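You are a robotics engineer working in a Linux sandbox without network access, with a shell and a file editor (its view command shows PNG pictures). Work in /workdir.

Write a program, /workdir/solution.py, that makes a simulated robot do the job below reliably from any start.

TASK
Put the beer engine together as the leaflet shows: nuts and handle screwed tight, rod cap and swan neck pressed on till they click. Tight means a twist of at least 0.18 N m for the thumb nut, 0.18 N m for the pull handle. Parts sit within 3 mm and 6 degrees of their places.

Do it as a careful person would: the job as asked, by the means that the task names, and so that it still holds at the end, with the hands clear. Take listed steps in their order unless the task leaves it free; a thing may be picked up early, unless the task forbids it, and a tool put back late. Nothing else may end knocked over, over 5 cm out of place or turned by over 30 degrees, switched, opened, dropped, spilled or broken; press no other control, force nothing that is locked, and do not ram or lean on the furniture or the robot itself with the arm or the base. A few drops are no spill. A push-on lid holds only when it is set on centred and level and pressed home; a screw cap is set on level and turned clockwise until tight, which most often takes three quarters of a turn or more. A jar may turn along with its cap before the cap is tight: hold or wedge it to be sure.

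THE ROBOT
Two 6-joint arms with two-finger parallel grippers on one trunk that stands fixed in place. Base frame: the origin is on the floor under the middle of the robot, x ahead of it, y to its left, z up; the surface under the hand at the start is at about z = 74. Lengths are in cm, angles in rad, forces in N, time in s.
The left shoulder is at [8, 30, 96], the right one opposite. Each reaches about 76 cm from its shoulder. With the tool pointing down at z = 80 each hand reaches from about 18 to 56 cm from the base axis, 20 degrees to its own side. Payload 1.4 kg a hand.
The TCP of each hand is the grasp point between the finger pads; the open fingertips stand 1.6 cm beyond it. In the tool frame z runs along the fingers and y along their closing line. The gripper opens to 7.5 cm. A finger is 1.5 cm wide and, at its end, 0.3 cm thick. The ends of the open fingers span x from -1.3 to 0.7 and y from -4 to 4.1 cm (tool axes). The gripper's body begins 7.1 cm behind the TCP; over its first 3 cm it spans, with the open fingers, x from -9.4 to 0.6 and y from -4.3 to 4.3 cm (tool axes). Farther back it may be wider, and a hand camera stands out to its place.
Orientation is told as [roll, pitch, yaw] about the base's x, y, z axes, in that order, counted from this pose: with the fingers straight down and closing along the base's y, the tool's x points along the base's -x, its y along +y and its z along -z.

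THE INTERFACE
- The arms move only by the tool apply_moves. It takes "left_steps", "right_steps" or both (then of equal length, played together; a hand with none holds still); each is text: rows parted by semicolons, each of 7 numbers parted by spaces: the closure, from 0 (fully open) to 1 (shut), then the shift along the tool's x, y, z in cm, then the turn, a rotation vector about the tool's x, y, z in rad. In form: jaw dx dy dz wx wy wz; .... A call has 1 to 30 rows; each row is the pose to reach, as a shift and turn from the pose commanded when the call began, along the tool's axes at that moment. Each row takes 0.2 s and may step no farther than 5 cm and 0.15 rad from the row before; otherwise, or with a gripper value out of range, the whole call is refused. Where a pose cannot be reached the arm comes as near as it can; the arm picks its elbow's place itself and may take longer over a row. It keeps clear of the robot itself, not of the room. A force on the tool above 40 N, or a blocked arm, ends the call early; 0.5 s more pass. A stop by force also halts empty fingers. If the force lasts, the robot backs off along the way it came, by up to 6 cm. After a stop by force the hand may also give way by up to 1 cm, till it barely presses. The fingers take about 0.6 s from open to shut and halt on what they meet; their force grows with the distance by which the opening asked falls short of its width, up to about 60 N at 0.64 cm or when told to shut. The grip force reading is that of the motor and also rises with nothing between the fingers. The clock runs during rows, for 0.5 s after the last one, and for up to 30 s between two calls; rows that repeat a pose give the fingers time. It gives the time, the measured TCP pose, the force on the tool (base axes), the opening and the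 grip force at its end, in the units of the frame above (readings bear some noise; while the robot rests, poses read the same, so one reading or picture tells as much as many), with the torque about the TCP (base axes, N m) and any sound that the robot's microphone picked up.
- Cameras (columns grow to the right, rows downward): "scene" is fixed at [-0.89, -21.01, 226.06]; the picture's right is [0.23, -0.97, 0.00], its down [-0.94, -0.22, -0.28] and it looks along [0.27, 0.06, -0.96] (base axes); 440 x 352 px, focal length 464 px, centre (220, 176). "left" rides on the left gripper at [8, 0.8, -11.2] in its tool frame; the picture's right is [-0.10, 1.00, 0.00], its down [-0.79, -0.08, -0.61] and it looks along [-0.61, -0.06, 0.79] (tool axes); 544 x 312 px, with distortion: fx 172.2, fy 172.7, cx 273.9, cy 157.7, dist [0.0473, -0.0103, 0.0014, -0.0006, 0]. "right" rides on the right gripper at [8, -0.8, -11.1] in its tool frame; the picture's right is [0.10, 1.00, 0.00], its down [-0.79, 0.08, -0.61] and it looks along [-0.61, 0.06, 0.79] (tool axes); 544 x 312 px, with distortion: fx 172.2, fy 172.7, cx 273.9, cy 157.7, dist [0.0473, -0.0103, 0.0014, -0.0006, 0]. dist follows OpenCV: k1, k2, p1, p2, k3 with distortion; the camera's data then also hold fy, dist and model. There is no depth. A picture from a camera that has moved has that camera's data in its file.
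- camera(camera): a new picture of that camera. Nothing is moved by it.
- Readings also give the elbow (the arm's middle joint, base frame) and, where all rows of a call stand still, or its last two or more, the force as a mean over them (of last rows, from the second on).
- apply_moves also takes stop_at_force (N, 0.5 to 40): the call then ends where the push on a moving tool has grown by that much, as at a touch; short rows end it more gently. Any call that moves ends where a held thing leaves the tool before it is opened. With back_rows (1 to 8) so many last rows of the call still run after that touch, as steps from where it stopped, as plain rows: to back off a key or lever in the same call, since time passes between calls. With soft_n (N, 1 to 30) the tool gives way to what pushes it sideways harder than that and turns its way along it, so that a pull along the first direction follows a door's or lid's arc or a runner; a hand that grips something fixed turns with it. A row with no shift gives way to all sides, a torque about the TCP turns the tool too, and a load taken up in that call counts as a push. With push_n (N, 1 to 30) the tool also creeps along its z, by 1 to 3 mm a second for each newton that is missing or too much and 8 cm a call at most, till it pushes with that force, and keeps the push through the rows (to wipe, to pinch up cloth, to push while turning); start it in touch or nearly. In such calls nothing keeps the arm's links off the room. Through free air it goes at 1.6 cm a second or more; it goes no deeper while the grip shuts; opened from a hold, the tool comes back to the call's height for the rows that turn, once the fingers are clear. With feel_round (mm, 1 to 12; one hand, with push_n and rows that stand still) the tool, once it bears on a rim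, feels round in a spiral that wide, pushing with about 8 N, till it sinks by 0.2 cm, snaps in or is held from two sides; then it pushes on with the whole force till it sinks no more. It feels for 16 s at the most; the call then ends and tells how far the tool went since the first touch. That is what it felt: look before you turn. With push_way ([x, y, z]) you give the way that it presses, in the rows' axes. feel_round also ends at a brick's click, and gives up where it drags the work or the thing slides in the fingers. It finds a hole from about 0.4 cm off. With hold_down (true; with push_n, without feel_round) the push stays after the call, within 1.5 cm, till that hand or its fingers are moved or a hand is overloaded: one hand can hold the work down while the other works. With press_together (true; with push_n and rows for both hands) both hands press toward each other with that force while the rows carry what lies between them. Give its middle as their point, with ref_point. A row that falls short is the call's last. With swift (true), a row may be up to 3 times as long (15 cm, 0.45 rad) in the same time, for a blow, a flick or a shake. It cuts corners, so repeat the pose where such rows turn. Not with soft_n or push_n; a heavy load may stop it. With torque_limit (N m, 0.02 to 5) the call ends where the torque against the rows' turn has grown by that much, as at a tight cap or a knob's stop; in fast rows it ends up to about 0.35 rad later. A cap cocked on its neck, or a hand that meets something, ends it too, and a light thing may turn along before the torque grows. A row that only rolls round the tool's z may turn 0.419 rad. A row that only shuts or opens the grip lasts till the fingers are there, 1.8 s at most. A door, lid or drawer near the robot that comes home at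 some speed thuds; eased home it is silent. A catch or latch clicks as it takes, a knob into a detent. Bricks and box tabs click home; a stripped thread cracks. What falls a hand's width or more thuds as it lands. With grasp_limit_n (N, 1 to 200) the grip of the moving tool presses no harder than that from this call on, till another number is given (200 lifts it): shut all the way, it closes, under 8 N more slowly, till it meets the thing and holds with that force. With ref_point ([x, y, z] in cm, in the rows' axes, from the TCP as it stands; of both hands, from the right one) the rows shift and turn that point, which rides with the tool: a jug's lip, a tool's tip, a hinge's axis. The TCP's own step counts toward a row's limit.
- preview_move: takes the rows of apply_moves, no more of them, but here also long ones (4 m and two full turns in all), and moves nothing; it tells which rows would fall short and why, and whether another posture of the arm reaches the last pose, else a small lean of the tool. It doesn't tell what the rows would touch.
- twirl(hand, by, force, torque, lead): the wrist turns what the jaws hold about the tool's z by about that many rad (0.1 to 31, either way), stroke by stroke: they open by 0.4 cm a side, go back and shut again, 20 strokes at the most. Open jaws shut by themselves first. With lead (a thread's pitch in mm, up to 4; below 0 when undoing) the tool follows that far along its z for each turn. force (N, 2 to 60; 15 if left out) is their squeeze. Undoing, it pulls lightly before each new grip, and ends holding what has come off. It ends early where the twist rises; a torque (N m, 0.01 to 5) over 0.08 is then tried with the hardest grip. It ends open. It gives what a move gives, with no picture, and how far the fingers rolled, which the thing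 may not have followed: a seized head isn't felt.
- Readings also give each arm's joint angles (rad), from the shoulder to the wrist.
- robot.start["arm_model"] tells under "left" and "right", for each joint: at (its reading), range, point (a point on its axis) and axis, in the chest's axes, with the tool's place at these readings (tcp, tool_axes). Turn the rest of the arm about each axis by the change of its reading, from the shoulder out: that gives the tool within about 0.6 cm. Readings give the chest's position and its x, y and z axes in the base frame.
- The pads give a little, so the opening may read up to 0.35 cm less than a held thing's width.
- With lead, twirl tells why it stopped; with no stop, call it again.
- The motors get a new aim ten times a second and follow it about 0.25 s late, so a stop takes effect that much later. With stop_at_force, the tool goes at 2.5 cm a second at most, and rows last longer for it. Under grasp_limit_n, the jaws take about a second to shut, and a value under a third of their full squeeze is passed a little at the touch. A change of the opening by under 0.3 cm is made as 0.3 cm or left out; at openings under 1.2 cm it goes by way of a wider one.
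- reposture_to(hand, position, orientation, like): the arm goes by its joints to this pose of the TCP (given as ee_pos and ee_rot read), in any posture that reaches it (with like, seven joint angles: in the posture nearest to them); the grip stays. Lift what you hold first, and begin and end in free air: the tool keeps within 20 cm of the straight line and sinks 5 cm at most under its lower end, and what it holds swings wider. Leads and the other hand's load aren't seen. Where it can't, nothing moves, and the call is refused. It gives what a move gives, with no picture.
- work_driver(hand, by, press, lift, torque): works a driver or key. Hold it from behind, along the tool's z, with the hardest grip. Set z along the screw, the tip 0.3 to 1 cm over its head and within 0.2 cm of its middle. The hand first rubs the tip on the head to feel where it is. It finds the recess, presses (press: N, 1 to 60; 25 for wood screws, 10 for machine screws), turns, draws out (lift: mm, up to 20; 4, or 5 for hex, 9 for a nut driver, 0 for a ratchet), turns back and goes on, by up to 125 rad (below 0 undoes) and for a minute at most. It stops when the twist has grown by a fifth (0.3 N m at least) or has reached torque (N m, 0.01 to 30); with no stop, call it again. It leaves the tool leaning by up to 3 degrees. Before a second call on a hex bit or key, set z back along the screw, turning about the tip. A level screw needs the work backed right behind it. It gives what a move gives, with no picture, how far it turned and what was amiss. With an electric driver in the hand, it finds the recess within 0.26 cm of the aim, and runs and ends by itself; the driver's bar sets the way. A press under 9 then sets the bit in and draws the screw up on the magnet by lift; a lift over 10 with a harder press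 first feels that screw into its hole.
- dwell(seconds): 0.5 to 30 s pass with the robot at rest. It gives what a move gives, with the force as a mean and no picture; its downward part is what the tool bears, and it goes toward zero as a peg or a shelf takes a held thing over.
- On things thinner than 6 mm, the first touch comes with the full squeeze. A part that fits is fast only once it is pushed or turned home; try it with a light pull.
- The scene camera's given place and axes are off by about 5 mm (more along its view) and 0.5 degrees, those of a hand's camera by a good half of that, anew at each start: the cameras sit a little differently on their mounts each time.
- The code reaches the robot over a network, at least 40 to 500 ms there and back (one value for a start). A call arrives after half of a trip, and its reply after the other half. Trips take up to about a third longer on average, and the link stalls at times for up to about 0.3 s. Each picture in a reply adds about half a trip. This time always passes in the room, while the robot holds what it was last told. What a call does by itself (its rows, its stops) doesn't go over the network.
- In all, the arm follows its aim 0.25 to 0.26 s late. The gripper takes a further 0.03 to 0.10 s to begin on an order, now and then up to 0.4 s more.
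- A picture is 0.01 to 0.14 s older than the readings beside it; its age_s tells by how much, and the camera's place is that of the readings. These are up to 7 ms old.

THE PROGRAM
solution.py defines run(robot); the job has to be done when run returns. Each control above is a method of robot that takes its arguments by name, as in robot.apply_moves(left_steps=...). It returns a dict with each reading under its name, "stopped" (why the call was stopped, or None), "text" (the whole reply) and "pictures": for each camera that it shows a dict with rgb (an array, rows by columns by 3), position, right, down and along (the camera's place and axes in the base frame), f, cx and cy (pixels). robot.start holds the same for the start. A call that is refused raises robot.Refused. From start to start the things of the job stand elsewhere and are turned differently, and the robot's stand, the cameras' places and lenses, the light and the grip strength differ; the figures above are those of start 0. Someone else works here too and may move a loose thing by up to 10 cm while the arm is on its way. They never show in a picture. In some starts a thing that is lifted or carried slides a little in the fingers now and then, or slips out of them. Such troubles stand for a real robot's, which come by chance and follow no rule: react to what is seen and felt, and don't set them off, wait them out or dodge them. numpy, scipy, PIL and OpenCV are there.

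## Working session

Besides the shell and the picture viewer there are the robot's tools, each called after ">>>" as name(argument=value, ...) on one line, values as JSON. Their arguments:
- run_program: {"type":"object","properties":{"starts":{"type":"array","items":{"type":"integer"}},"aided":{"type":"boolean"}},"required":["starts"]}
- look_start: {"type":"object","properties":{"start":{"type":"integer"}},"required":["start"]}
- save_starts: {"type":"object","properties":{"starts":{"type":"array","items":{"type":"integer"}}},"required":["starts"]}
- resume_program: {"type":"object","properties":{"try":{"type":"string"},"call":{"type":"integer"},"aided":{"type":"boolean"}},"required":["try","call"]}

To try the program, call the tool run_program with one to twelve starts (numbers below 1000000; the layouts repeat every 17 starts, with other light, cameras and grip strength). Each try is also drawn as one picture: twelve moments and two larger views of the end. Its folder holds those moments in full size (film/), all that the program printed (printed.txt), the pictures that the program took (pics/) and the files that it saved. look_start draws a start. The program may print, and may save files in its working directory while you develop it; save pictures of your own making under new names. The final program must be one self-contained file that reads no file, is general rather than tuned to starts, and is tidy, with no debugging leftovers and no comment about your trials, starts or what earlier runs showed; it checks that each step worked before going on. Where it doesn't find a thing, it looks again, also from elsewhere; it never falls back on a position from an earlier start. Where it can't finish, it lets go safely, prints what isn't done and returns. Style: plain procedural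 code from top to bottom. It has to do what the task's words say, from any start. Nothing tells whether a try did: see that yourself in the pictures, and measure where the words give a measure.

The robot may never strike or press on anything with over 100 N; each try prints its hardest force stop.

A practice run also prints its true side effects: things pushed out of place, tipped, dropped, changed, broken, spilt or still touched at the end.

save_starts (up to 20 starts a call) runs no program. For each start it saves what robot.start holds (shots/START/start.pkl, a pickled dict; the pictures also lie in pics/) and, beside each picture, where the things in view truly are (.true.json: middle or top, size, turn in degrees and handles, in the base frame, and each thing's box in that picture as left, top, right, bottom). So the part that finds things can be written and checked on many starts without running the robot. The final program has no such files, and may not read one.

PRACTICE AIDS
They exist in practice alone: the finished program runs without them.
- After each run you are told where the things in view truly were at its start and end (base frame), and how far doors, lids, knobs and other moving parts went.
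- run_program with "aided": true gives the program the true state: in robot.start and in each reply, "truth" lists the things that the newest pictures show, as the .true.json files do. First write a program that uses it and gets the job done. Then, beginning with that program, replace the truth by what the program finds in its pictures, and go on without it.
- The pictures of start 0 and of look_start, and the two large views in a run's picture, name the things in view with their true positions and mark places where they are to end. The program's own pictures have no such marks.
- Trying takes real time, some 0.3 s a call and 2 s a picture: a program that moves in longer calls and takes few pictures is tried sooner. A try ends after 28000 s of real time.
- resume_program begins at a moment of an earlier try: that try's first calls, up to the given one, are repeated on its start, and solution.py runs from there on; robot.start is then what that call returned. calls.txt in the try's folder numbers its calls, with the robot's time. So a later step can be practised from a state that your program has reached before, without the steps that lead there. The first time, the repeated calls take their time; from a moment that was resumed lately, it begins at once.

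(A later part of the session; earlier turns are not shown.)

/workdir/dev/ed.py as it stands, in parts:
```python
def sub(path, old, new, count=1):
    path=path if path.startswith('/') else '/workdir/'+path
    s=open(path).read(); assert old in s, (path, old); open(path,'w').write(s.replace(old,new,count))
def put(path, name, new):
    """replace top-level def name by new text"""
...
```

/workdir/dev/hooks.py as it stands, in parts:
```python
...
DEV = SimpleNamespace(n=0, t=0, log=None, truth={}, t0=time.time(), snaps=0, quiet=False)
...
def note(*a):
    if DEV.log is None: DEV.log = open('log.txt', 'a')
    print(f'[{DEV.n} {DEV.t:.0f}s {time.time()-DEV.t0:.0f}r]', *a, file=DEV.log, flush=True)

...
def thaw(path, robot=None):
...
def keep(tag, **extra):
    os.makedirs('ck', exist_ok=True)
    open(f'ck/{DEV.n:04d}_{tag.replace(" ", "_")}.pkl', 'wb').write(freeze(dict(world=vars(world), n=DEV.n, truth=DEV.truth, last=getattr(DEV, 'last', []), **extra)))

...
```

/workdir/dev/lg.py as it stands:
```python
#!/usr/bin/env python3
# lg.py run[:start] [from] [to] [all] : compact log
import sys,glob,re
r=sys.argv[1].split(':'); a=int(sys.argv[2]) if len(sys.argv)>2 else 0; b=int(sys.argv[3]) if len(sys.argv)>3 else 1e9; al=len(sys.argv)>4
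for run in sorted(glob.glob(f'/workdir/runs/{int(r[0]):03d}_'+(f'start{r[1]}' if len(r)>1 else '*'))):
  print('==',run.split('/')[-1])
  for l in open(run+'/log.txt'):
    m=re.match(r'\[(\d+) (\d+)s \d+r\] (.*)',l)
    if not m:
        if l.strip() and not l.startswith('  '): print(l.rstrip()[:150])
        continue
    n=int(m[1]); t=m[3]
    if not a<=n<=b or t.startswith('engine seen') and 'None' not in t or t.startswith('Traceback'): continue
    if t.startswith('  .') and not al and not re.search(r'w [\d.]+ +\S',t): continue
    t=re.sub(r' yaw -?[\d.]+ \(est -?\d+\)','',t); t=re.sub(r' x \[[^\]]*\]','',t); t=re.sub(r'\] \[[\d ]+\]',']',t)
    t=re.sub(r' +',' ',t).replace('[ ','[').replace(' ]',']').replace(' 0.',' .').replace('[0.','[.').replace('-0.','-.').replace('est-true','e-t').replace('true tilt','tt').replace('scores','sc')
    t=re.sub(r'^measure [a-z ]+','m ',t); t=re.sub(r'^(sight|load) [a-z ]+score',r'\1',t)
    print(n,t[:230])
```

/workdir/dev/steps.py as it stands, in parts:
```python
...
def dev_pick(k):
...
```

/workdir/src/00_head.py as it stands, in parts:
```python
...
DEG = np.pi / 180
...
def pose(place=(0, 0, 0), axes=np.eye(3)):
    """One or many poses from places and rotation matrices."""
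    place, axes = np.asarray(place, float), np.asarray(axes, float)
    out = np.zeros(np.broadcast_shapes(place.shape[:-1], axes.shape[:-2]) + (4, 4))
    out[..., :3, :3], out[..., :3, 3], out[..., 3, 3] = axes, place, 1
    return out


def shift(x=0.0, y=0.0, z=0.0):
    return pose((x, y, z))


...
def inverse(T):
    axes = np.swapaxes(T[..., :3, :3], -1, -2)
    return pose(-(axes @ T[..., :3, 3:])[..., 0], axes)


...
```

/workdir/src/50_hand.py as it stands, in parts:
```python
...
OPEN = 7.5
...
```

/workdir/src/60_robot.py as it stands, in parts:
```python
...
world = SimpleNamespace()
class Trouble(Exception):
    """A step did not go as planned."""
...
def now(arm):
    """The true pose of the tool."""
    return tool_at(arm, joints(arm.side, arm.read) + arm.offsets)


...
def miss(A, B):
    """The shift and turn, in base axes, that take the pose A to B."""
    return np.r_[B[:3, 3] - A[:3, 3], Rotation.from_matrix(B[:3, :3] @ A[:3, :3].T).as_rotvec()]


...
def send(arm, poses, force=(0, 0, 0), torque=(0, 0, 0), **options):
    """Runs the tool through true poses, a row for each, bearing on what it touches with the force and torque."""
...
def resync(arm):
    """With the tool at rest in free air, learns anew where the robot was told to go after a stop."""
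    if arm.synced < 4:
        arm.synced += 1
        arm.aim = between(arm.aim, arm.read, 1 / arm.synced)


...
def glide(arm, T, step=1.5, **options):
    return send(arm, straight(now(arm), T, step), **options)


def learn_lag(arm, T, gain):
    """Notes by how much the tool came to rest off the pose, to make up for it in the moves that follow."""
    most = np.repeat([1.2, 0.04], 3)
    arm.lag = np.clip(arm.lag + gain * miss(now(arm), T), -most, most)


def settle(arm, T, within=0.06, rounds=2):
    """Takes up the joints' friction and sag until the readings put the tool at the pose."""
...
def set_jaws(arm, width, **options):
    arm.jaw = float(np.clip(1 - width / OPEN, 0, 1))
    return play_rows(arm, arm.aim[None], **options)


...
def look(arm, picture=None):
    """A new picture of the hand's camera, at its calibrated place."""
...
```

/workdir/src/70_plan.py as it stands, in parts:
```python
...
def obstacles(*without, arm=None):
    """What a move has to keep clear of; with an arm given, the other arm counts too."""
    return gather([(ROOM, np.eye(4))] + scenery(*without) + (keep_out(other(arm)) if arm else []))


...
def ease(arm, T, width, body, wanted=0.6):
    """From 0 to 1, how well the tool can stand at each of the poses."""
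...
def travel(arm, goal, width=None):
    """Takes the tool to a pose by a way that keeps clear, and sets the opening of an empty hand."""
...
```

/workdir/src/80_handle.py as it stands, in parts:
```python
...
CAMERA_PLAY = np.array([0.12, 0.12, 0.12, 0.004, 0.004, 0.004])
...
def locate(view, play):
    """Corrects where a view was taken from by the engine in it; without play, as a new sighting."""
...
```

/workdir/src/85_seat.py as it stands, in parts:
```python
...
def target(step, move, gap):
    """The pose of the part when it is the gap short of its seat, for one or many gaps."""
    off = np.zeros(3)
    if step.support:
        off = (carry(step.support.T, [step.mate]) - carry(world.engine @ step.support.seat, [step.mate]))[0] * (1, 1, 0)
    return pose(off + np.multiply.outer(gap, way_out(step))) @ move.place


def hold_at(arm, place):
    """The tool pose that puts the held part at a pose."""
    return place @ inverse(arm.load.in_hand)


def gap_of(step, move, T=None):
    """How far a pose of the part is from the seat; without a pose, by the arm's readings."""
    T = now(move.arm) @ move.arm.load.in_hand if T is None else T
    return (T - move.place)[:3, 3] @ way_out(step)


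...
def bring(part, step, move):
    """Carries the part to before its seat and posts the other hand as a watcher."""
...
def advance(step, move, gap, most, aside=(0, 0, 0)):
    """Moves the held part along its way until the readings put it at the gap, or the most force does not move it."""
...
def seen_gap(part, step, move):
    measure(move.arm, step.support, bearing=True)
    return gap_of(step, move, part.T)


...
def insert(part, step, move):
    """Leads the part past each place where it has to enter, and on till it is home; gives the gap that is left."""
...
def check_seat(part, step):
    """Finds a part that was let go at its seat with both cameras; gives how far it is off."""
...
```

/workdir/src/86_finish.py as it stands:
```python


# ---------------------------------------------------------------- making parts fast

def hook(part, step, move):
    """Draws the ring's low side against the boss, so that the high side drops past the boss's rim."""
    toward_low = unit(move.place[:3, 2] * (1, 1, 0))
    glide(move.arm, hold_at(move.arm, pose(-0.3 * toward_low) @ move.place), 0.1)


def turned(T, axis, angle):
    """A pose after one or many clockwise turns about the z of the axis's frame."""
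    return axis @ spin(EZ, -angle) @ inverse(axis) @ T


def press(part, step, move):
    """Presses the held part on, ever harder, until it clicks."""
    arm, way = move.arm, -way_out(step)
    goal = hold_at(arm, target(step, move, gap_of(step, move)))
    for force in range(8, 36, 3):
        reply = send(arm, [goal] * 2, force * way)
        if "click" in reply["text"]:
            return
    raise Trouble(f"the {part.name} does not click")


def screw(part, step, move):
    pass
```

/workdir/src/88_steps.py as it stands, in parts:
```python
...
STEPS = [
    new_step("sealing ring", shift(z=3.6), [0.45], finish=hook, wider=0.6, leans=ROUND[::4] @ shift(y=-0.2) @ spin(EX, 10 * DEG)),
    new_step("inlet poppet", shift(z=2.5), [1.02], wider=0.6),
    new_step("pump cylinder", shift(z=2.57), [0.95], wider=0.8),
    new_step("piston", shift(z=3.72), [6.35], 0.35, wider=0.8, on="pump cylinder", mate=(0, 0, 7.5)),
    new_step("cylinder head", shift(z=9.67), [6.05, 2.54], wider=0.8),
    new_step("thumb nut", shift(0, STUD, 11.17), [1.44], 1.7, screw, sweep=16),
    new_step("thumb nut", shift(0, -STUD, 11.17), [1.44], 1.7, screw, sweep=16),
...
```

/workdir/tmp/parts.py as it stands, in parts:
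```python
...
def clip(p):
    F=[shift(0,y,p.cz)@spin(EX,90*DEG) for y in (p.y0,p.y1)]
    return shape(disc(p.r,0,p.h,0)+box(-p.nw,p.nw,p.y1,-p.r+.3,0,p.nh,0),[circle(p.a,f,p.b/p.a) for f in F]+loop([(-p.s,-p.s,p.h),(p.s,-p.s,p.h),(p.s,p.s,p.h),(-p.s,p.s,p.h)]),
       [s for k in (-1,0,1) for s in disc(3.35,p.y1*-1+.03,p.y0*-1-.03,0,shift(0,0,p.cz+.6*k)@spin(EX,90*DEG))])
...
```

View /workdir/tmp/a.png

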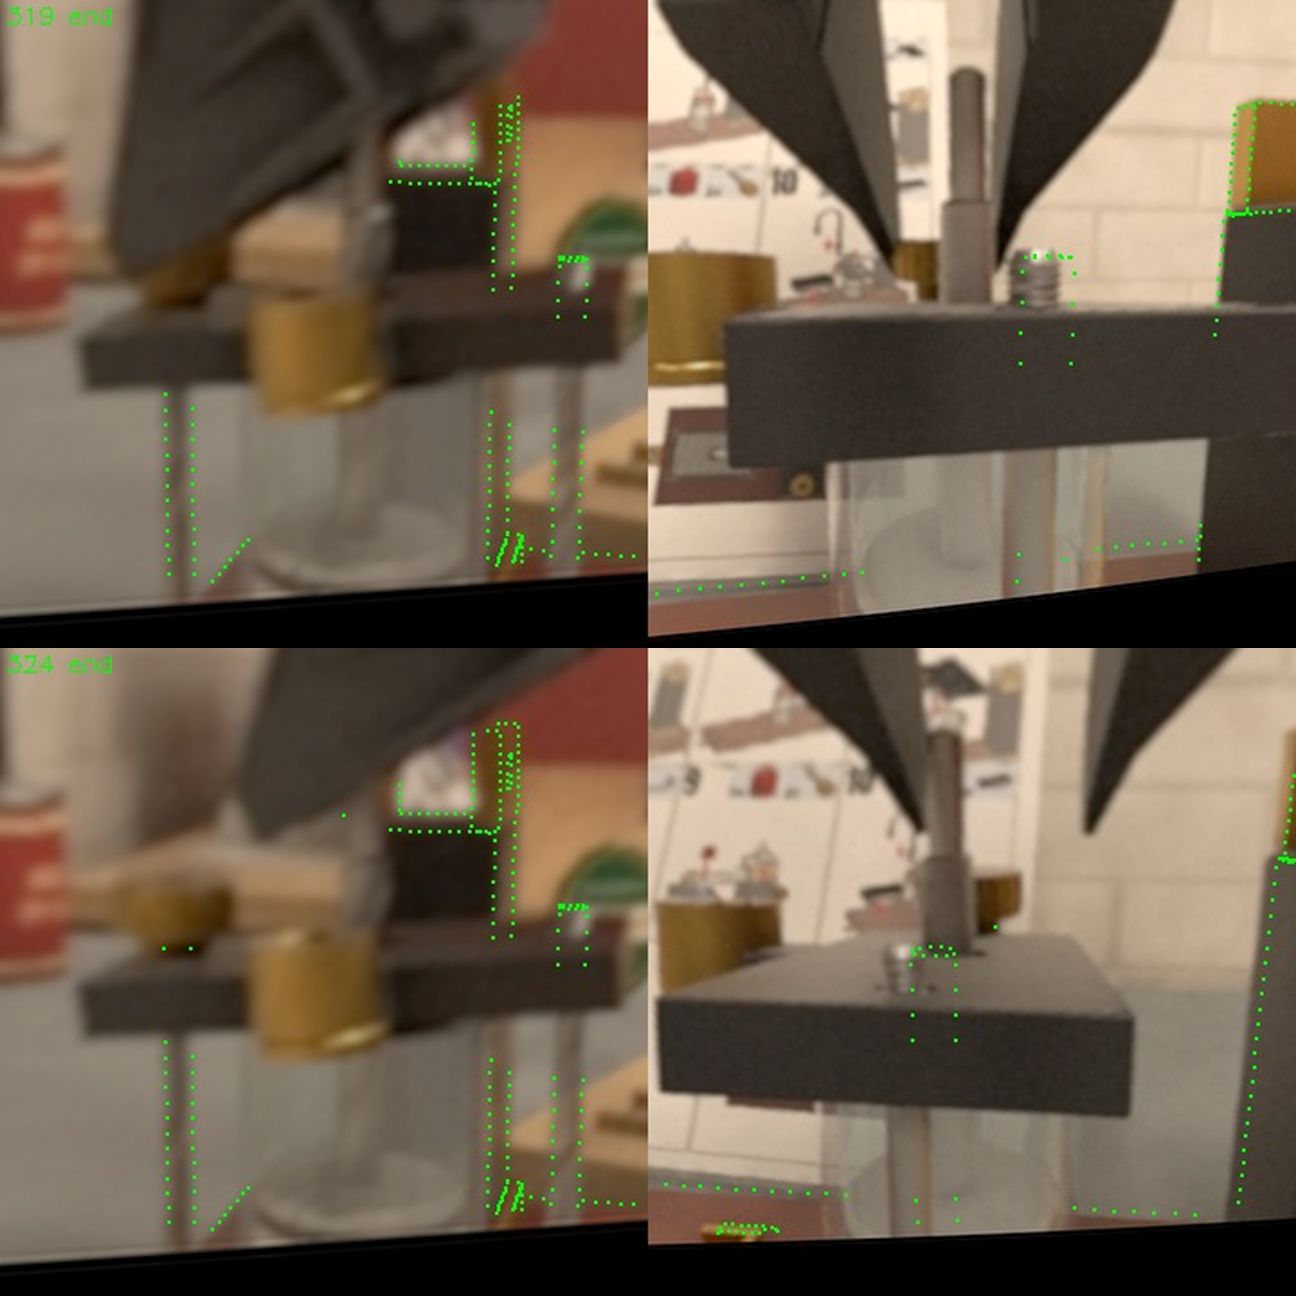

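```bash
cd /workdir && cat dev/ed.py dev/build.py
cat > tmp/e.py <<'E'
exec(open('/workdir/dev/ed.py').read())
put('src/86_finish.py','screw','''def turning_arc(part, move, tool):
    """The clockwise turns about the part's axis, round the tool pose, between which the open hand keeps clear."""
    turns = np.arange(-10, 76, 2.5) * DEG
    free = ease(move.arm, turned(tool, move.place, turns), move.width + 0.7, obstacles(part))
    blocked = free < min(0.45, 0.8 * free[4])
    turns = turns[~blocked & (np.cumsum(blocked) == np.cumsum(blocked)[4])]
    return turns[0], max(turns[-1], turns[0] + 12 * DEG)


def wind(move, tool, arc, angle):
    """Turns what lies between the jaws clockwise by about the angle, in light strokes; ends open."""
    start, end = arc if angle > 0 else arc[::-1]
    count = int(abs(angle) / (abs(end - start) - STROKE_LOSS)) + 1
    end = start + np.sign(angle) * (abs(angle) / count + STROKE_LOSS)
    forth = np.linspace(start, end, int(abs(end - start) / 0.14) + 2)
    stroke = np.r_[forth[-2::-1], start - 0.01 * np.sign(angle), forth[1:], end + 0.01 * np.sign(angle)]
    wide, shut = 1 - (move.width + 0.6) / OPEN, 1 - (move.held - 0.17) / OPEN
    jaws = np.r_[[wide] * (len(forth) - 1), [shut] * len(forth), wide]
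    each = max(30 // len(stroke), 1)
    for done in range(0, count, each):
        repeats = min(each, count - done)
        reply = send(move.arm, turned(tool, move.place, np.tile(stroke, repeats)), jaws=np.tile(jaws, repeats), grasp_limit_n=200)
        if reply["stopped"] or "out of reach" in reply["text"]:
            raise Trouble("a stroke was stopped")
        learn_lag(move.arm, turned(tool, move.place, stroke[-1]), 0.3)


def screw(part, step, move):
    pass
''')
sub('src/86_finish.py','def hook(','STROKE_LOSS = 6 * DEG\n\n\ndef hook(')
sub('src/88_steps.py','STUD, 11.17), [1.44]','STUD, 11.31), [1.3]')
E
python3 tmp/e.py; sed -i 's/STUD, 11.17), \[1.44\]/STUD, 11.31), [1.3]/' src/88_steps.py; grep -n "thumb nut" src/88_steps.py
cat > dev/m_exp.py <<'E'
exec(open('/workdir/dev/steps.py').read())
def tr():
    return [(t['name'][:5], t['centre'], t['yaw'], t['tilt'], t['foot_top_z']) for t in DEV.last if t['name'] in ('thumb nut', 'cylinder head')]
def see(part, step):
    r = check_seat(part, step); note('GAP', round((part.T - world.engine @ step.seat)[2, 3], 3), tr()); return (part.T - world.engine @ step.seat)[2, 3]
def hard(move, tool, arc, limit, n, rate=1.2):
    arm = move.arm
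    for s in range(n):
        glide(arm, turned(tool, move.place, arc[0]), 1.5); settle(arm, turned(tool, move.place, arc[0]), 0.1, 1)
        set_jaws(arm, 0, grasp_limit_n=200)
        a = np.arange(arc[0], arc[1], rate * DEG)[1:31]
        r = send(arm, turned(tool, move.place, a), torque_limit=limit)
        got = -np.degrees(miss(turned(tool, move.place, arc[0]), now(arm))[5])
        note('HARD', limit, 'turned', round(got, 1), 'of', round(np.degrees(a[-1] - arc[0]), 1), 'tz', arm.torque[2], r[arm.side + '_finger_force'], r['stopped'], tr())
        set_jaws(arm, move.width + 0.6)
        if r['stopped']: return True
def run(robot):
    try:
        d = thaw('/workdir/runs/029_start9/ck/0291_stroke.pkl', robot); part, move = d['part'], d['move']; arm = move.arm
        step = STEPS[5]; step.support = None
        move.place[2, 3] = (world.engine @ step.seat)[2, 3]; move.held = 2.5
        set_jaws(arm, 3.2); arm.load = None; part.placed = True; part.seat = step.seat; part.T = move.place @ shift(z=0.15)
        tool = move.place @ shift(z=0.1) @ move.G; arc = turning_arc(part, move, tool); note('ARC', np.degrees(arc))
        see(part, step)
        glide(arm, turned(tool, move.place, np.mean(arc)), 1.0)
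        glide(arm, pose(move.back) @ now(arm), 1.0)
        see(part, step)
        far = part, move, tool, arc
        keep('done 5', far=far)
        part, step, move = dev_pick(6); arm = move.arm
        bring(part, step, move)
        gap = insert(part, step, move); note('SEATED', gap, tr()); move.held = arm.width
        advance(step, move, gap_of(step, move) - 0.5, 8); gap = seen_gap(part, step, move); note(gap, tr())
        glide(arm, hold_at(arm, target(step, move, gap)))
        set_jaws(arm, move.width + 0.6); arm.load = None; part.placed = True
        tool = move.place @ shift(z=0.15) @ move.G; arc = turning_arc(part, move, tool); note('ARC', np.degrees(arc))
        keep('seated 6', far=far, near=(part, move, tool, arc))
        glide(arm, turned(tool, move.place, arc[1]), 1.5)
        DEV.quiet = True
        for k in range(5):
            wind(move, tool, arc, 2 * np.pi); part.T = part.T @ shift(z=-0.1); see(part, step)
        keep('wound 6', far=far, near=(part, move, tool, arc))
        for k in range(3):
            if hard(move, tool, arc, 0.15, 8, 2): break
            keep('hard 6', far=far, near=(part, move, tool, arc))
        keep('snug 6', far=far, near=(part, move, tool, arc))
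        hard(move, tool, arc, 0.3, 6)
        see(part, step)
        keep('tight 6', far=far, near=(part, move, tool, arc))
    except Exception:
        note(traceback.format_exc())
E
python3 dev/build.py dev/m_exp.py
```

```text
def sub(path, old, new, count=1):
    path=path if path.startswith('/') else '/workdir/'+path
    s=open(path).read(); assert old in s, (path, old); open(path,'w').write(s.replace(old,new,count))
def put(path, name, new):
    """replace top-level def name by new text"""
    import re
    path=path if path.startswith('/') else '/workdir/'+path
    s=open(path).read(); m=re.search(r'^def '+name+r'\(.*?(?=^\S|\Z)',s[:],re.S|re.M) 
    a=m.start(); m2=re.search(r'^[^\s)]',s[a+4:].split('\n',1)[1],re.M); head=a+4+len(s[a+4:].split('\n',1)[0])+1
    b=head+m2.start() if m2 else len(s)
    open(path,'w').write(s[:a]+(new.strip('\n')+('\n\n\n' if m2 else '\n') if new.strip() else '')+s[b:])
#!/usr/bin/env python3
# build.py            -> final solution (src only)
# build.py main.py [K=V ...] -> src + dev hooks + that main
import sys,glob
s=''.join(open(f).read() for f in sorted(glob.glob('/workdir/src/*.py')))
if len(sys.argv)>1:
    s+=open('/workdir/dev/hooks.py').read()+'\n'+''.join(f"{a.split('=')[0]} = {a.split('=',1)[1]}\n" for a in sys.argv[2:])+open(sys.argv[1]).read()
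compile(s,'solution.py','exec'); open('/workdir/solution.py','w').write(s); print(len(s.split('\n')),'lines')
26:    new_step("thumb nut", shift(0, STUD, 11.31), [1.3], 1.7, screw, sweep=16),
27:    new_step("thumb nut", shift(0, -STUD, 11.31), [1.3], 1.7, screw, sweep=16),
1845 lines
```

>>> resume_program(try="029_start9", call=291, aided=true)

```text
start 9: the program ran to its end; ended at 869 s after 121 calls; force stops 0; side effects: none; picture: runs/031_start9/film.png
truly, at the start (base frame, cm): inlet poppet middle [41.8, 34.7, 75.3], turned 56.0 degrees; sealing ring middle [54.5, -23.8, 77.0], turned -109.0 degrees; pump cylinder middle [45.7, 47.1, 77.7], turned -100.0 degrees; piston middle [35.9, 24.6, 80.0], turned -174.0 degrees; cylinder head middle [34.4, -21.4, 75.3], turned 64.0 degrees; gland bush middle [52.2, 8.4, 75.1], turned -81.0 degrees; rocker arm middle [32.6, -36.9, 76.6], turned 105.0 degrees; pivot pin middle [50.8, -31.0, 76.8], turned -109.0 degrees; drip catcher middle [44.6, 11.4, 75.0], turned 104.0 degrees; pump clip middle [61.0, -53.8, 78.2], turned -145.0 degrees; thumb nut middle [75.2, -20.8, 74.8], turned -41.0 degrees; thumb nut middle [47.8, -10.6, 74.8], turned -122.0 degrees; rod cap middle [39.2, 1.9, 74.9], turned -37.0 degrees; swan neck middle [63.2, 30.1, 82.6], turned -85.0 degrees; pull handle middle [51.9, -37.7, 85.5], turned -109.0 degrees; parts block middle [59.0, 32.8, 75.0], turned -85.0 degrees
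truly, at the end (base frame, cm): sealing ring middle [62.0, -2.6, 76.5], turned 168.0 degrees; pump cylinder middle [62.0, -2.5, 80.5], turned -108.0 degrees; piston middle [62.1, -2.5, 83.8], turned 96.0 degrees; cylinder head middle [62.0, -1.0, 85.0], turned -89.0 degrees; gland bush middle [52.2, 8.4, 75.1], turned -81.0 degrees; rocker arm middle [32.6, -36.9, 76.6], turned 105.0 degrees; pivot pin middle [50.8, -31.0, 76.8], turned -109.0 degrees; drip catcher middle [44.6, 11.4, 75.0], turned 104.0 degrees; pump clip middle [61.0, -53.8, 78.2], turned -145.0 degrees; thumb nut middle [66.3, -2.5, 86.3], turned 7.0 degrees; thumb nut middle [57.7, -2.5, 86.2], turned 174.0 degrees; swan neck middle [63.2, 30.1, 82.6], turned -85.0 degrees; pull handle middle [51.9, -37.7, 85.5], turned -109.0 degrees; leaflet middle [81.7, 16.6, 87.3], turned -95.0 degrees; peg board middle [52.4, -29.9, 75.7], turned -109.0 degrees; parts block middle [59.0, 32.8, 75.0], turned -85.0 degrees
```

```bash
cd /workdir && python3 dev/lg.py 31 | cut -c1-330
```

```text
== 031_start9
292 ARC [-2.5 20.]
294 CHECK thumb nut [-. 4.34 11.43] z[-.3 -.4] yaw100.0 sc [.15 .43] e-t [.35 .3 -.08] tt 0 z [85.5, 87.1]
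294 GAP .119 [('cylin', [62.0, -1.0, 85.0], -90.0, 0, [83.7, 86.3]), ('thumb', [66.3, -2.5, 86.3], 5.0, 0, [85.5, 87.1])]
298 CHECK thumb nut [-.03 4.34 11.46] z[.1 -.1] yaw100.0 sc [.22 .28] e-t [.35 .32 -.05] tt 0 z [85.5, 87.1]
298 GAP .15 [('cylin', [62.0, -1.0, 85.0], -90.0, 0, [83.7, 86.3]), ('thumb', [66.3, -2.5, 86.3], 7.0, 0, [85.5, 87.1])]
298 PLAN thumb nut right score .86 final True width 2.6 tilt 45 az 50 G [-.88 . 2.04]
300 sight .55 [64] stand [-.22 -.28 -.03] e-t [.09 .12 .] tt 0 z [74.0, 75.6]
302 sight .26 [70] stand [-.23 -.33 .04] e-t [.1 .14 .] tt 0 z [74.0, 75.6]
304 sight .25 [68] stand [-.23 -.33 .04] e-t [.1 .14 .] tt 0 z [74.0, 75.6]
309 load .48 [56] e-t [.12 .24 .08] tt 0 z [76.2, 77.8]
313 INHAND thumb nut [.02 .01 -.06] [. -1.1 -.2]
313 m [.12 -4.5 13.96] z[-.4 .3] yaw140.1 sc [.47 .31 .35 .19] e-t [.4 .33 -.05] tt 1 z [88.0, 89.6] 
316 m [-.01 -4.45 13.09] z[-1. .7] yaw140.0 sc [.47 .36 .34 .25] e-t [.36 .37 -.02] tt 1 z [87.1, 88.8] 
319 m [-.12 -4.35 12.85] z[-.3 .2] yaw140.1 sc [.48 .34 .33 .23] e-t [.45 .37 -.06] tt 0 z [86.9, 88.5] 
322 m [.09 -4.3 12.79] z[-.1 .2] yaw140.1 sc [.48 .3 .33 .23] e-t [.4 .36 -.02] tt 0 z [86.8, 88.4] 
326 m [-.04 -4.25 11.94] z[-.8 1.1] yaw140.4 sc [.45 .36 .3 .23] e-t [.36 .31 -.07] tt 0 z [86.0, 87.6] 
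326 SEATED .6283617187429087 [('cylin', [62.0, -1.0, 85.0], -90.0, 0, [83.7, 86.3]), ('thumb', [66.3, -2.5, 86.3], 7.0, 0, [85.5, 87.1]), ('thumb', [57.7, -2.5, 86.8], -137.0, 0, [86.0, 87.6])]
333 m [-.13 -4.16 11.94] z[.6 -.1] yaw140.3 sc [.43 .27 .29 .26] e-t [.44 .38 -.07] tt 0 z [86.0, 87.6] 
333 0.6280182346613117 [('cylin', [62.0, -1.0, 85.0], -90.0, 0, [83.7, 86.3]), ('thumb', [66.3, -2.5, 86.3], 7.0, 0, [85.5, 87.1]), ('thumb', [57.7, -2.5, 86.8], -139.0, 0, [86.0, 87.6])]
335 ARC [-10. 75.]
343 CHECK thumb nut [-.07 -4.23 11.88] z[.7 -.4] yaw140.3 sc [.11 .31] e-t [.37 .32 -.03] tt 0 z [85.9, 87.5]
343 GAP .573 [('cylin', [62.0, -1.0, 85.0], -90.0, 0, [83.7, 86.3]), ('thumb', [66.3, -2.5, 86.3], 7.0, 0, [85.5, 87.1]), ('thumb', [57.7, -2.5, 86.7], -132.0, 0, [85.9, 87.5])]
350 CHECK thumb nut [-.02 -4.25 11.79] z[.7 -.6] yaw140.3 sc [.18 .38] e-t [.34 .26 -.02] tt 0 z [85.8, 87.4]
350 GAP .481 [('cylin', [62.0, -1.0, 85.0], -90.0, 0, [83.7, 86.3]), ('thumb', [66.3, -2.5, 86.3], 7.0, 0, [85.5, 87.1]), ('thumb', [57.7, -2.5, 86.6], -117.0, 0, [85.8, 87.4])]
357 CHECK thumb nut [.01 -4.24 11.68] z[.6 -.5] yaw140.3 sc [.22 .39] e-t [.35 .24 -.03] tt 0 z [85.7, 87.3]
357 GAP .367 [('cylin', [62.0, -1.0, 85.0], -90.0, 0, [83.7, 86.3]), ('thumb', [66.3, -2.5, 86.3], 7.0, 0, [85.5, 87.1]), ('thumb', [57.7, -2.5, 86.5], -118.0, 0, [85.7, 87.3])]
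364 CHECK thumb nut [.01 -4.25 11.59] z[.5 -.3] yaw140.3 sc [.28 .4] e-t [.34 .23 -.02] tt 0 z [85.6, 87.2]
364 GAP .28 [('cylin', [62.0, -1.0, 85.0], -90.0, 0, [83.7, 86.3]), ('thumb', [66.3, -2.5, 86.3], 7.0, 0, [85.5, 87.1]), ('thumb', [57.7, -2.5, 86.4], -108.0, 0, [85.6, 87.2])]
371 CHECK thumb nut [.02 -4.25 11.49] z[.3 -.4] yaw140.3 sc [.32 .43] e-t [.34 .22 -.02] tt 0 z [85.5, 87.1]
371 GAP .18 [('cylin', [62.0, -1.0, 85.0], -90.0, 0, [83.7, 86.3]), ('thumb', [66.3, -2.5, 86.3], 7.0, 0, [85.5, 87.1]), ('thumb', [57.7, -2.5, 86.3], -92.0, 0, [85.5, 87.1])]
374 HARD .15 turned 59.8 of 60.0 tz .05 57.1 None [('cylin', [62.0, -1.0, 85.0], -90.0, 0, [83.7, 86.3]), ('thumb', [66.3, -2.5, 86.3], 7.0, 0, [85.5, 87.1]), ('thumb', [57.7, -2.5, 86.3], -152.0, 0, [85.5, 87.1])]
379 HARD .15 turned 59.1 of 60.0 tz .03 57.1 None [('cylin', [62.0, -1.0, 85.0], -90.0, 0, [83.7, 86.3]), ('thumb', [66.3, -2.5, 86.3], 7.0, 0, [85.5, 87.1]), ('thumb', [57.7, -2.5, 86.3], 149.0, 0, [85.5, 87.1])]
383 HARD .15 turned 59.3 of 60.0 tz .06 57.1 None [('cylin', [62.0, -1.0, 85.0], -90.0, 0, [83.7, 86.3]), ('thumb', [66.3, -2.5, 86.3], 7.0, 0, [85.5, 87.1]), ('thumb', [57.7, -2.5, 86.3], 90.0, 0, [85.5, 87.1])]
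387 HARD .15 turned 58.8 of 60.0 tz .06 57.3 None [('cylin', [62.0, -1.0, 85.0], -90.0, 0, [83.7, 86.3]), ('thumb', [66.3, -2.5, 86.3], 7.0, 0, [85.5, 87.1]), ('thumb', [57.7, -2.5, 86.2], 31.0, 0, [85.4, 87.0])]
391 HARD .15 turned 58.9 of 60.0 tz -.01 56.9 None [('cylin', [62.0, -1.0, 85.0], -90.0, 0, [83.7, 86.3]), ('thumb', [66.3, -2.5, 86.3], 7.0, 0, [85.5, 87.1]), ('thumb', [57.7, -2.5, 86.2], -28.0, 0, [85.4, 87.0])]
395 HARD .15 turned 58.8 of 60.0 tz .01 57.3 None [('cylin', [62.0, -1.0, 85.0], -90.0, 0, [83.7, 86.3]), ('thumb', [66.3, -2.5, 86.3], 7.0, 0, [85.5, 87.1]), ('thumb', [57.7, -2.5, 86.2], -85.0, 0, [85.4, 87.0])]
400 HARD .15 turned 59.2 of 60.0 tz -.02 57.5 None [('cylin', [62.0, -1.0, 85.0], -89.0, 1, [83.7, 86.4]), ('thumb', [66.3, -2.5, 86.3], 7.0, 0, [85.5, 87.1]), ('thumb', [57.7, -2.5, 86.2], -142.0, 0, [85.4, 87.0])]
404  . r 30 {'torque_limit': .15} at [.28 -5.06 13.42] F [2 1 2] w 2.44 stopped in row 18 (right hand): the torque grew by the amount asked; the commanded pose is now the measured one stopped in row 18 (right hand): the torque grew by
404 HARD .15 turned 31.9 of 60.0 tz .02 56.9 stopped in row 18 (right hand): the torque grew by the amount asked; the commanded pose is now the measured one [('cylin', [62.0, -1.0, 85.0], -89.0, 1, [83.7, 86.4]), ('thumb', [66.3, -2.5
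409  . r 30 {'torque_limit': .3} at [.3 -5.02 13.49] F [0 0 2] w 2.41 stopped in row 20 (right hand): the torque grew by the amount asked; the commanded pose is now the measured one stopped in row 20 (right hand): the torque grew by t
409 HARD .3 turned 20.6 of 36.0 tz .03 56.9 stopped in row 20 (right hand): the torque grew by the amount asked; the commanded pose is now the measured one [('cylin', [62.0, -1.0, 85.0], -89.0, 1, [83.7, 86.4]), ('thumb', [66.3, -2.5,
412 CHECK thumb nut [-.02 -4.29 11.36] z[.3 -.4] yaw140.3 sc [.18 .42] e-t [.3 .27 -.05] tt 0 z [85.4, 87.0]
412 GAP .053 [('cylin', [62.0, -1.0, 85.0], -89.0, 1, [83.7, 86.4]), ('thumb', [66.3, -2.5, 86.3], 7.0, 0, [85.5, 87.1]), ('thumb', [57.7, -2.5, 86.2], 174.0, 0, [85.4, 87.0])]
```

```bash
cd /workdir && cat > tmp/e.py <<'E'
exec(open('/workdir/dev/ed.py').read())
sub('src/86_finish.py','def screw(','''def reach_for(part, move, tool):
    """Brings the open hand round a part that sits on the engine."""
    arm = move.arm
    arm.stand = arm.base
    travel(arm, pose(move.back) @ tool, min(move.width + 0.8, OPEN))
    for share, play in ((0.4, None), (0, CAMERA_PLAY)):
        view = look(arm)
        locate(view, play)
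        arm.stand = view.tool @ inverse(now(arm)) @ arm.stand
        glide(arm, pose(share * move.back) @ tool, 0.7)
        learn_lag(arm, pose(share * move.back) @ tool, 0.7)


def screw(''')
E
python3 tmp/e.py
python3 - <<'E'
s=open('/workdir/dev/m_exp.py').read()
s=s[:s.index('def run(robot)')]+'''def leave(part, move, tool, arc):
    arm = move.arm; mid = turned(tool, move.place, np.clip(0, *arc)); glide(arm, mid); glide(arm, pose(move.back) @ mid, 1.0); resync(arm)
def run(robot):
    try:
        d = thaw(glob.glob('/workdir/runs/031_start9/ck/*tight_6.pkl')[0], robot); far, near = d['far'], d['near']
        DEV.quiet = True
        leave(*near)
        part, move, tool, arc = far
        arc = turning_arc(part, move, tool); note('ARC', np.degrees(arc), move.arm.side)
        reach_for(part, move, tool); see(part, STEPS[5])
        for limit in (0.15, 0.3, 0.3): hard(move, tool, arc, limit, 12, 1.2)
        see(part, STEPS[5]); leave(part, move, tool, arc)
        keep('done 6', far=far, near=near)
        part, move, tool, arc = near
        reach_for(part, move, tool); see(part, STEPS[6])
        for limit in (0.15, 0.3, 0.45, 0.6, 0.8, 1.0, 1.4): hard(move, tool, arc, limit, 2, 1.2)
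    except Exception:
        note(traceback.format_exc())
'''
s=s.replace("r['stopped'], tr())","(r['stopped'] or '')[:20], [l for l in r['text'].split('\\n') if 'heard' in l], tr())").replace("(t['name'][:5], t['centre'], t['yaw'], t['tilt'], t['foot_top_z'])","(t['centre'][2], t['yaw'], t['tilt'])")
open('/workdir/dev/m_exp.py','w').write(s)
E
python3 dev/build.py dev/m_exp.py; ls runs/031_start9/ck | tail -3
```

```text
1841 lines
0405_snug_6.pkl
0412_tight_6.pkl
0412_v_check_thumb_nut.pkl
```

>>> resume_program(try="031_start9", call=412, aided=true)

```text
start 9: the program ran to its end; ended at 1194 s after 144 calls; force stops 0; side effects: none; picture: runs/032_start9/film.png
truly, at the start (base frame, cm): inlet poppet middle [41.8, 34.7, 75.3], turned 56.0 degrees; sealing ring middle [54.5, -23.8, 77.0], turned -109.0 degrees; pump cylinder middle [45.7, 47.1, 77.7], turned -100.0 degrees; piston middle [35.9, 24.6, 80.0], turned -174.0 degrees; cylinder head middle [34.4, -21.4, 75.3], turned 64.0 degrees; gland bush middle [52.2, 8.4, 75.1], turned -81.0 degrees; rocker arm middle [32.6, -36.9, 76.6], turned 105.0 degrees; pivot pin middle [50.8, -31.0, 76.8], turned -109.0 degrees; drip catcher middle [44.6, 11.4, 75.0], turned 104.0 degrees; pump clip middle [61.0, -53.8, 78.2], turned -145.0 degrees; thumb nut middle [75.2, -20.8, 74.8], turned -41.0 degrees; thumb nut middle [47.8, -10.6, 74.8], turned -122.0 degrees; rod cap middle [39.2, 1.9, 74.9], turned -37.0 degrees; swan neck middle [63.2, 30.1, 82.6], turned -85.0 degrees; pull handle middle [51.9, -37.7, 85.5], turned -109.0 degrees; parts block middle [59.0, 32.8, 75.0], turned -85.0 degrees
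truly, at the end (base frame, cm): sealing ring middle [62.0, -2.6, 76.4], turned 168.0 degrees; pump cylinder middle [62.0, -2.6, 80.4], turned -109.0 degrees; piston middle [62.1, -2.5, 83.8], turned 95.0 degrees; cylinder head middle [62.0, -1.1, 85.0], turned -90.0 degrees; gland bush middle [52.2, 8.4, 75.1], turned -81.0 degrees; rocker arm middle [32.6, -36.9, 76.6], turned 105.0 degrees; pivot pin middle [50.8, -31.0, 76.8], turned -109.0 degrees; drip catcher middle [44.6, 11.4, 75.0], turned 104.0 degrees; pump clip middle [61.0, -53.8, 78.2], turned -145.0 degrees; thumb nut middle [66.3, -2.5, 86.2], turned 21.0 degrees; thumb nut middle [57.7, -2.5, 86.2], turned 160.0 degrees; swan neck middle [63.2, 30.1, 82.6], turned -85.0 degrees; pull handle middle [51.9, -37.7, 85.5], turned -109.0 degrees; leaflet middle [81.7, 16.6, 87.3], turned -95.0 degrees; peg board middle [52.4, -29.9, 75.7], turned -109.0 degrees; parts block middle [59.0, 32.8, 75.0], turned -85.0 degrees
```

```bash
cd /workdir && python3 dev/lg.py 32 | grep -v ' \. r' | cut -c1-330
```

```text
== 032_start9
414 ARC [-2.5 22.5] right
421 CHECK thumb nut [-.01 4.36 11.37] z[-.3 1.1] yaw100.0 sc [.24 .57] e-t [.38 .31 -.14] tt 0 z [85.5, 87.1]
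421 GAP .062 [(85.0, -89.0, 1), (86.3, 7.0, 0), (86.2, 174.0, 0)]
424 HARD .15 turned 24.0 of 24.0 tz .04 56.7 [] [(85.0, -89.0, 1), (86.3, -18.0, 0), (86.2, 174.0, 0)]
429 HARD .15 turned 22.6 of 24.0 tz .09 57.9 [] [(85.0, -90.0, 1), (86.3, -39.0, 0), (86.2, 174.0, 0)]
434 HARD .15 turned 23.4 of 24.0 tz .09 57.6 [] [(85.0, -90.0, 1), (86.3, -61.0, 0), (86.2, 174.0, 0)]
439 HARD .15 turned 23.4 of 24.0 tz .09 56.9 [] [(85.0, -90.0, 1), (86.3, -84.0, 0), (86.2, 174.0, 0)]
444 HARD .15 turned 23.8 of 24.0 tz .07 57.5 [] [(85.0, -90.0, 1), (86.3, -109.0, 0), (86.2, 174.0, 0)]
449 HARD .15 turned 23.4 of 24.0 tz .04 57.2 [] [(85.0, -90.0, 1), (86.3, -131.0, 0), (86.2, 174.0, 0)]
454 HARD .15 turned 23.0 of 24.0 tz .09 57.5 [] [(85.0, -90.0, 0), (86.3, -152.0, 0), (86.2, 174.0, 0)]
459 HARD .15 turned 23.0 of 24.0 tz .16 56.9 [] [(85.0, -90.0, 0), (86.2, -175.0, 0), (86.2, 174.0, 0)]
464 HARD .15 turned 23.5 of 24.0 tz .16 56.6 [] [(85.0, -90.0, 0), (86.2, 161.0, 0), (86.2, 174.0, 0)]
468 HARD .15 turned 23.3 of 24.0 tz .12 57.0 [] [(85.0, -90.0, 0), (86.2, 139.0, 0), (86.2, 174.0, 0)]
473 HARD .15 turned 22.8 of 24.0 tz .1 57.4 [] [(85.0, -90.0, 0), (86.2, 118.0, 0), (86.2, 174.0, 0)]
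477 HARD .15 turned 6.1 of 24.0 tz -.08 57.0 stopped in row 8 (ri [] [(85.0, -90.0, 0), (86.2, 111.0, 0), (86.2, 174.0, 0)]
482 HARD .3 turned 22.9 of 24.0 tz .16 57.1 [] [(85.0, -90.0, 0), (86.2, 93.0, 0), (86.2, 174.0, 0)]
486 HARD .3 turned 23.1 of 24.0 tz .17 57.1 [] [(85.0, -90.0, 0), (86.2, 69.0, 0), (86.2, 174.0, 0)]
491 HARD .3 turned 22.7 of 24.0 tz .18 56.7 [] [(85.0, -90.0, 0), (86.2, 48.0, 0), (86.2, 174.0, 0)]
495 HARD .3 turned 20.6 of 24.0 tz .04 56.9 stopped in row 20 (r [] [(85.0, -90.0, 0), (86.2, 36.0, 0), (86.2, 174.0, 0)]
500 HARD .3 turned 16.3 of 24.0 tz -.03 56.1 stopped in row 16 (r [] [(85.0, -90.0, 0), (86.2, 21.0, 0), (86.2, 174.0, 0)]
503 CHECK thumb nut [-.01 4.36 11.35] z[-.3 1.6] yaw100.0 sc [.17 .48] e-t [.38 .3 -.06] tt 0 z [85.4, 87.0]
503 GAP .044 [(85.0, -90.0, 0), (86.2, 21.0, 0), (86.2, 174.0, 0)]
512 CHECK thumb nut [-.03 -4.3 11.34] z[.2 -.1] yaw140.3 sc [.13 .42] e-t [.3 .27 -.07] tt 0 z [85.4, 87.0]
512 GAP .03 [(85.0, -90.0, 0), (86.2, 21.0, 0), (86.2, 174.0, 0)]
516 HARD .15 turned .1 of 36.0 tz -.03 57.1 stopped in row 3 (ri [] [(85.0, -90.0, 0), (86.2, 21.0, 0), (86.2, 174.0, 0)]
520 HARD .3 turned .3 of 36.0 tz .01 56.6 stopped in row 3 (ri [] [(85.0, -90.0, 0), (86.2, 21.0, 0), (86.2, 174.0, 0)]
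525 HARD .45 turned .6 of 36.0 tz .1 57.3 stopped in row 3 (ri [] [(85.0, -90.0, 0), (86.2, 21.0, 0), (86.2, 174.0, 0)]
530 HARD .6 turned 25.3 of 36.0 tz .04 56.6 stopped in row 24 (r [] [(85.0, -90.0, 0), (86.2, 21.0, 0), (86.2, 172.0, 0)]
534 HARD .8 turned 33.4 of 36.0 tz .51 57.0 [] [(85.0, -90.0, 0), (86.2, 21.0, 0), (86.2, 170.0, 0)]
539 HARD .8 turned 33.0 of 36.0 tz .59 56.5 [] [(85.0, -90.0, 0), (86.2, 21.0, 0), (86.2, 167.0, 0)]
543 HARD 1.0 turned 33.3 of 36.0 tz .7 57.2 [] [(85.0, -90.0, 0), (86.2, 21.0, 0), (86.2, 165.0, 0)]
547 HARD 1.0 turned 33.6 of 36.0 tz .43 56.8 [] [(85.0, -90.0, 0), (86.2, 21.0, 0), (86.2, 163.0, 0)]
551 HARD 1.4 turned 34.0 of 36.0 tz .37 56.8 [] [(85.0, -90.0, 0), (86.2, 21.0, 0), (86.2, 161.0, 0)]
555 HARD 1.4 turned 34.6 of 36.0 tz .31 56.9 [] [(85.0, -90.0, 0), (86.2, 21.0, 0), (86.2, 160.0, 0)]
```

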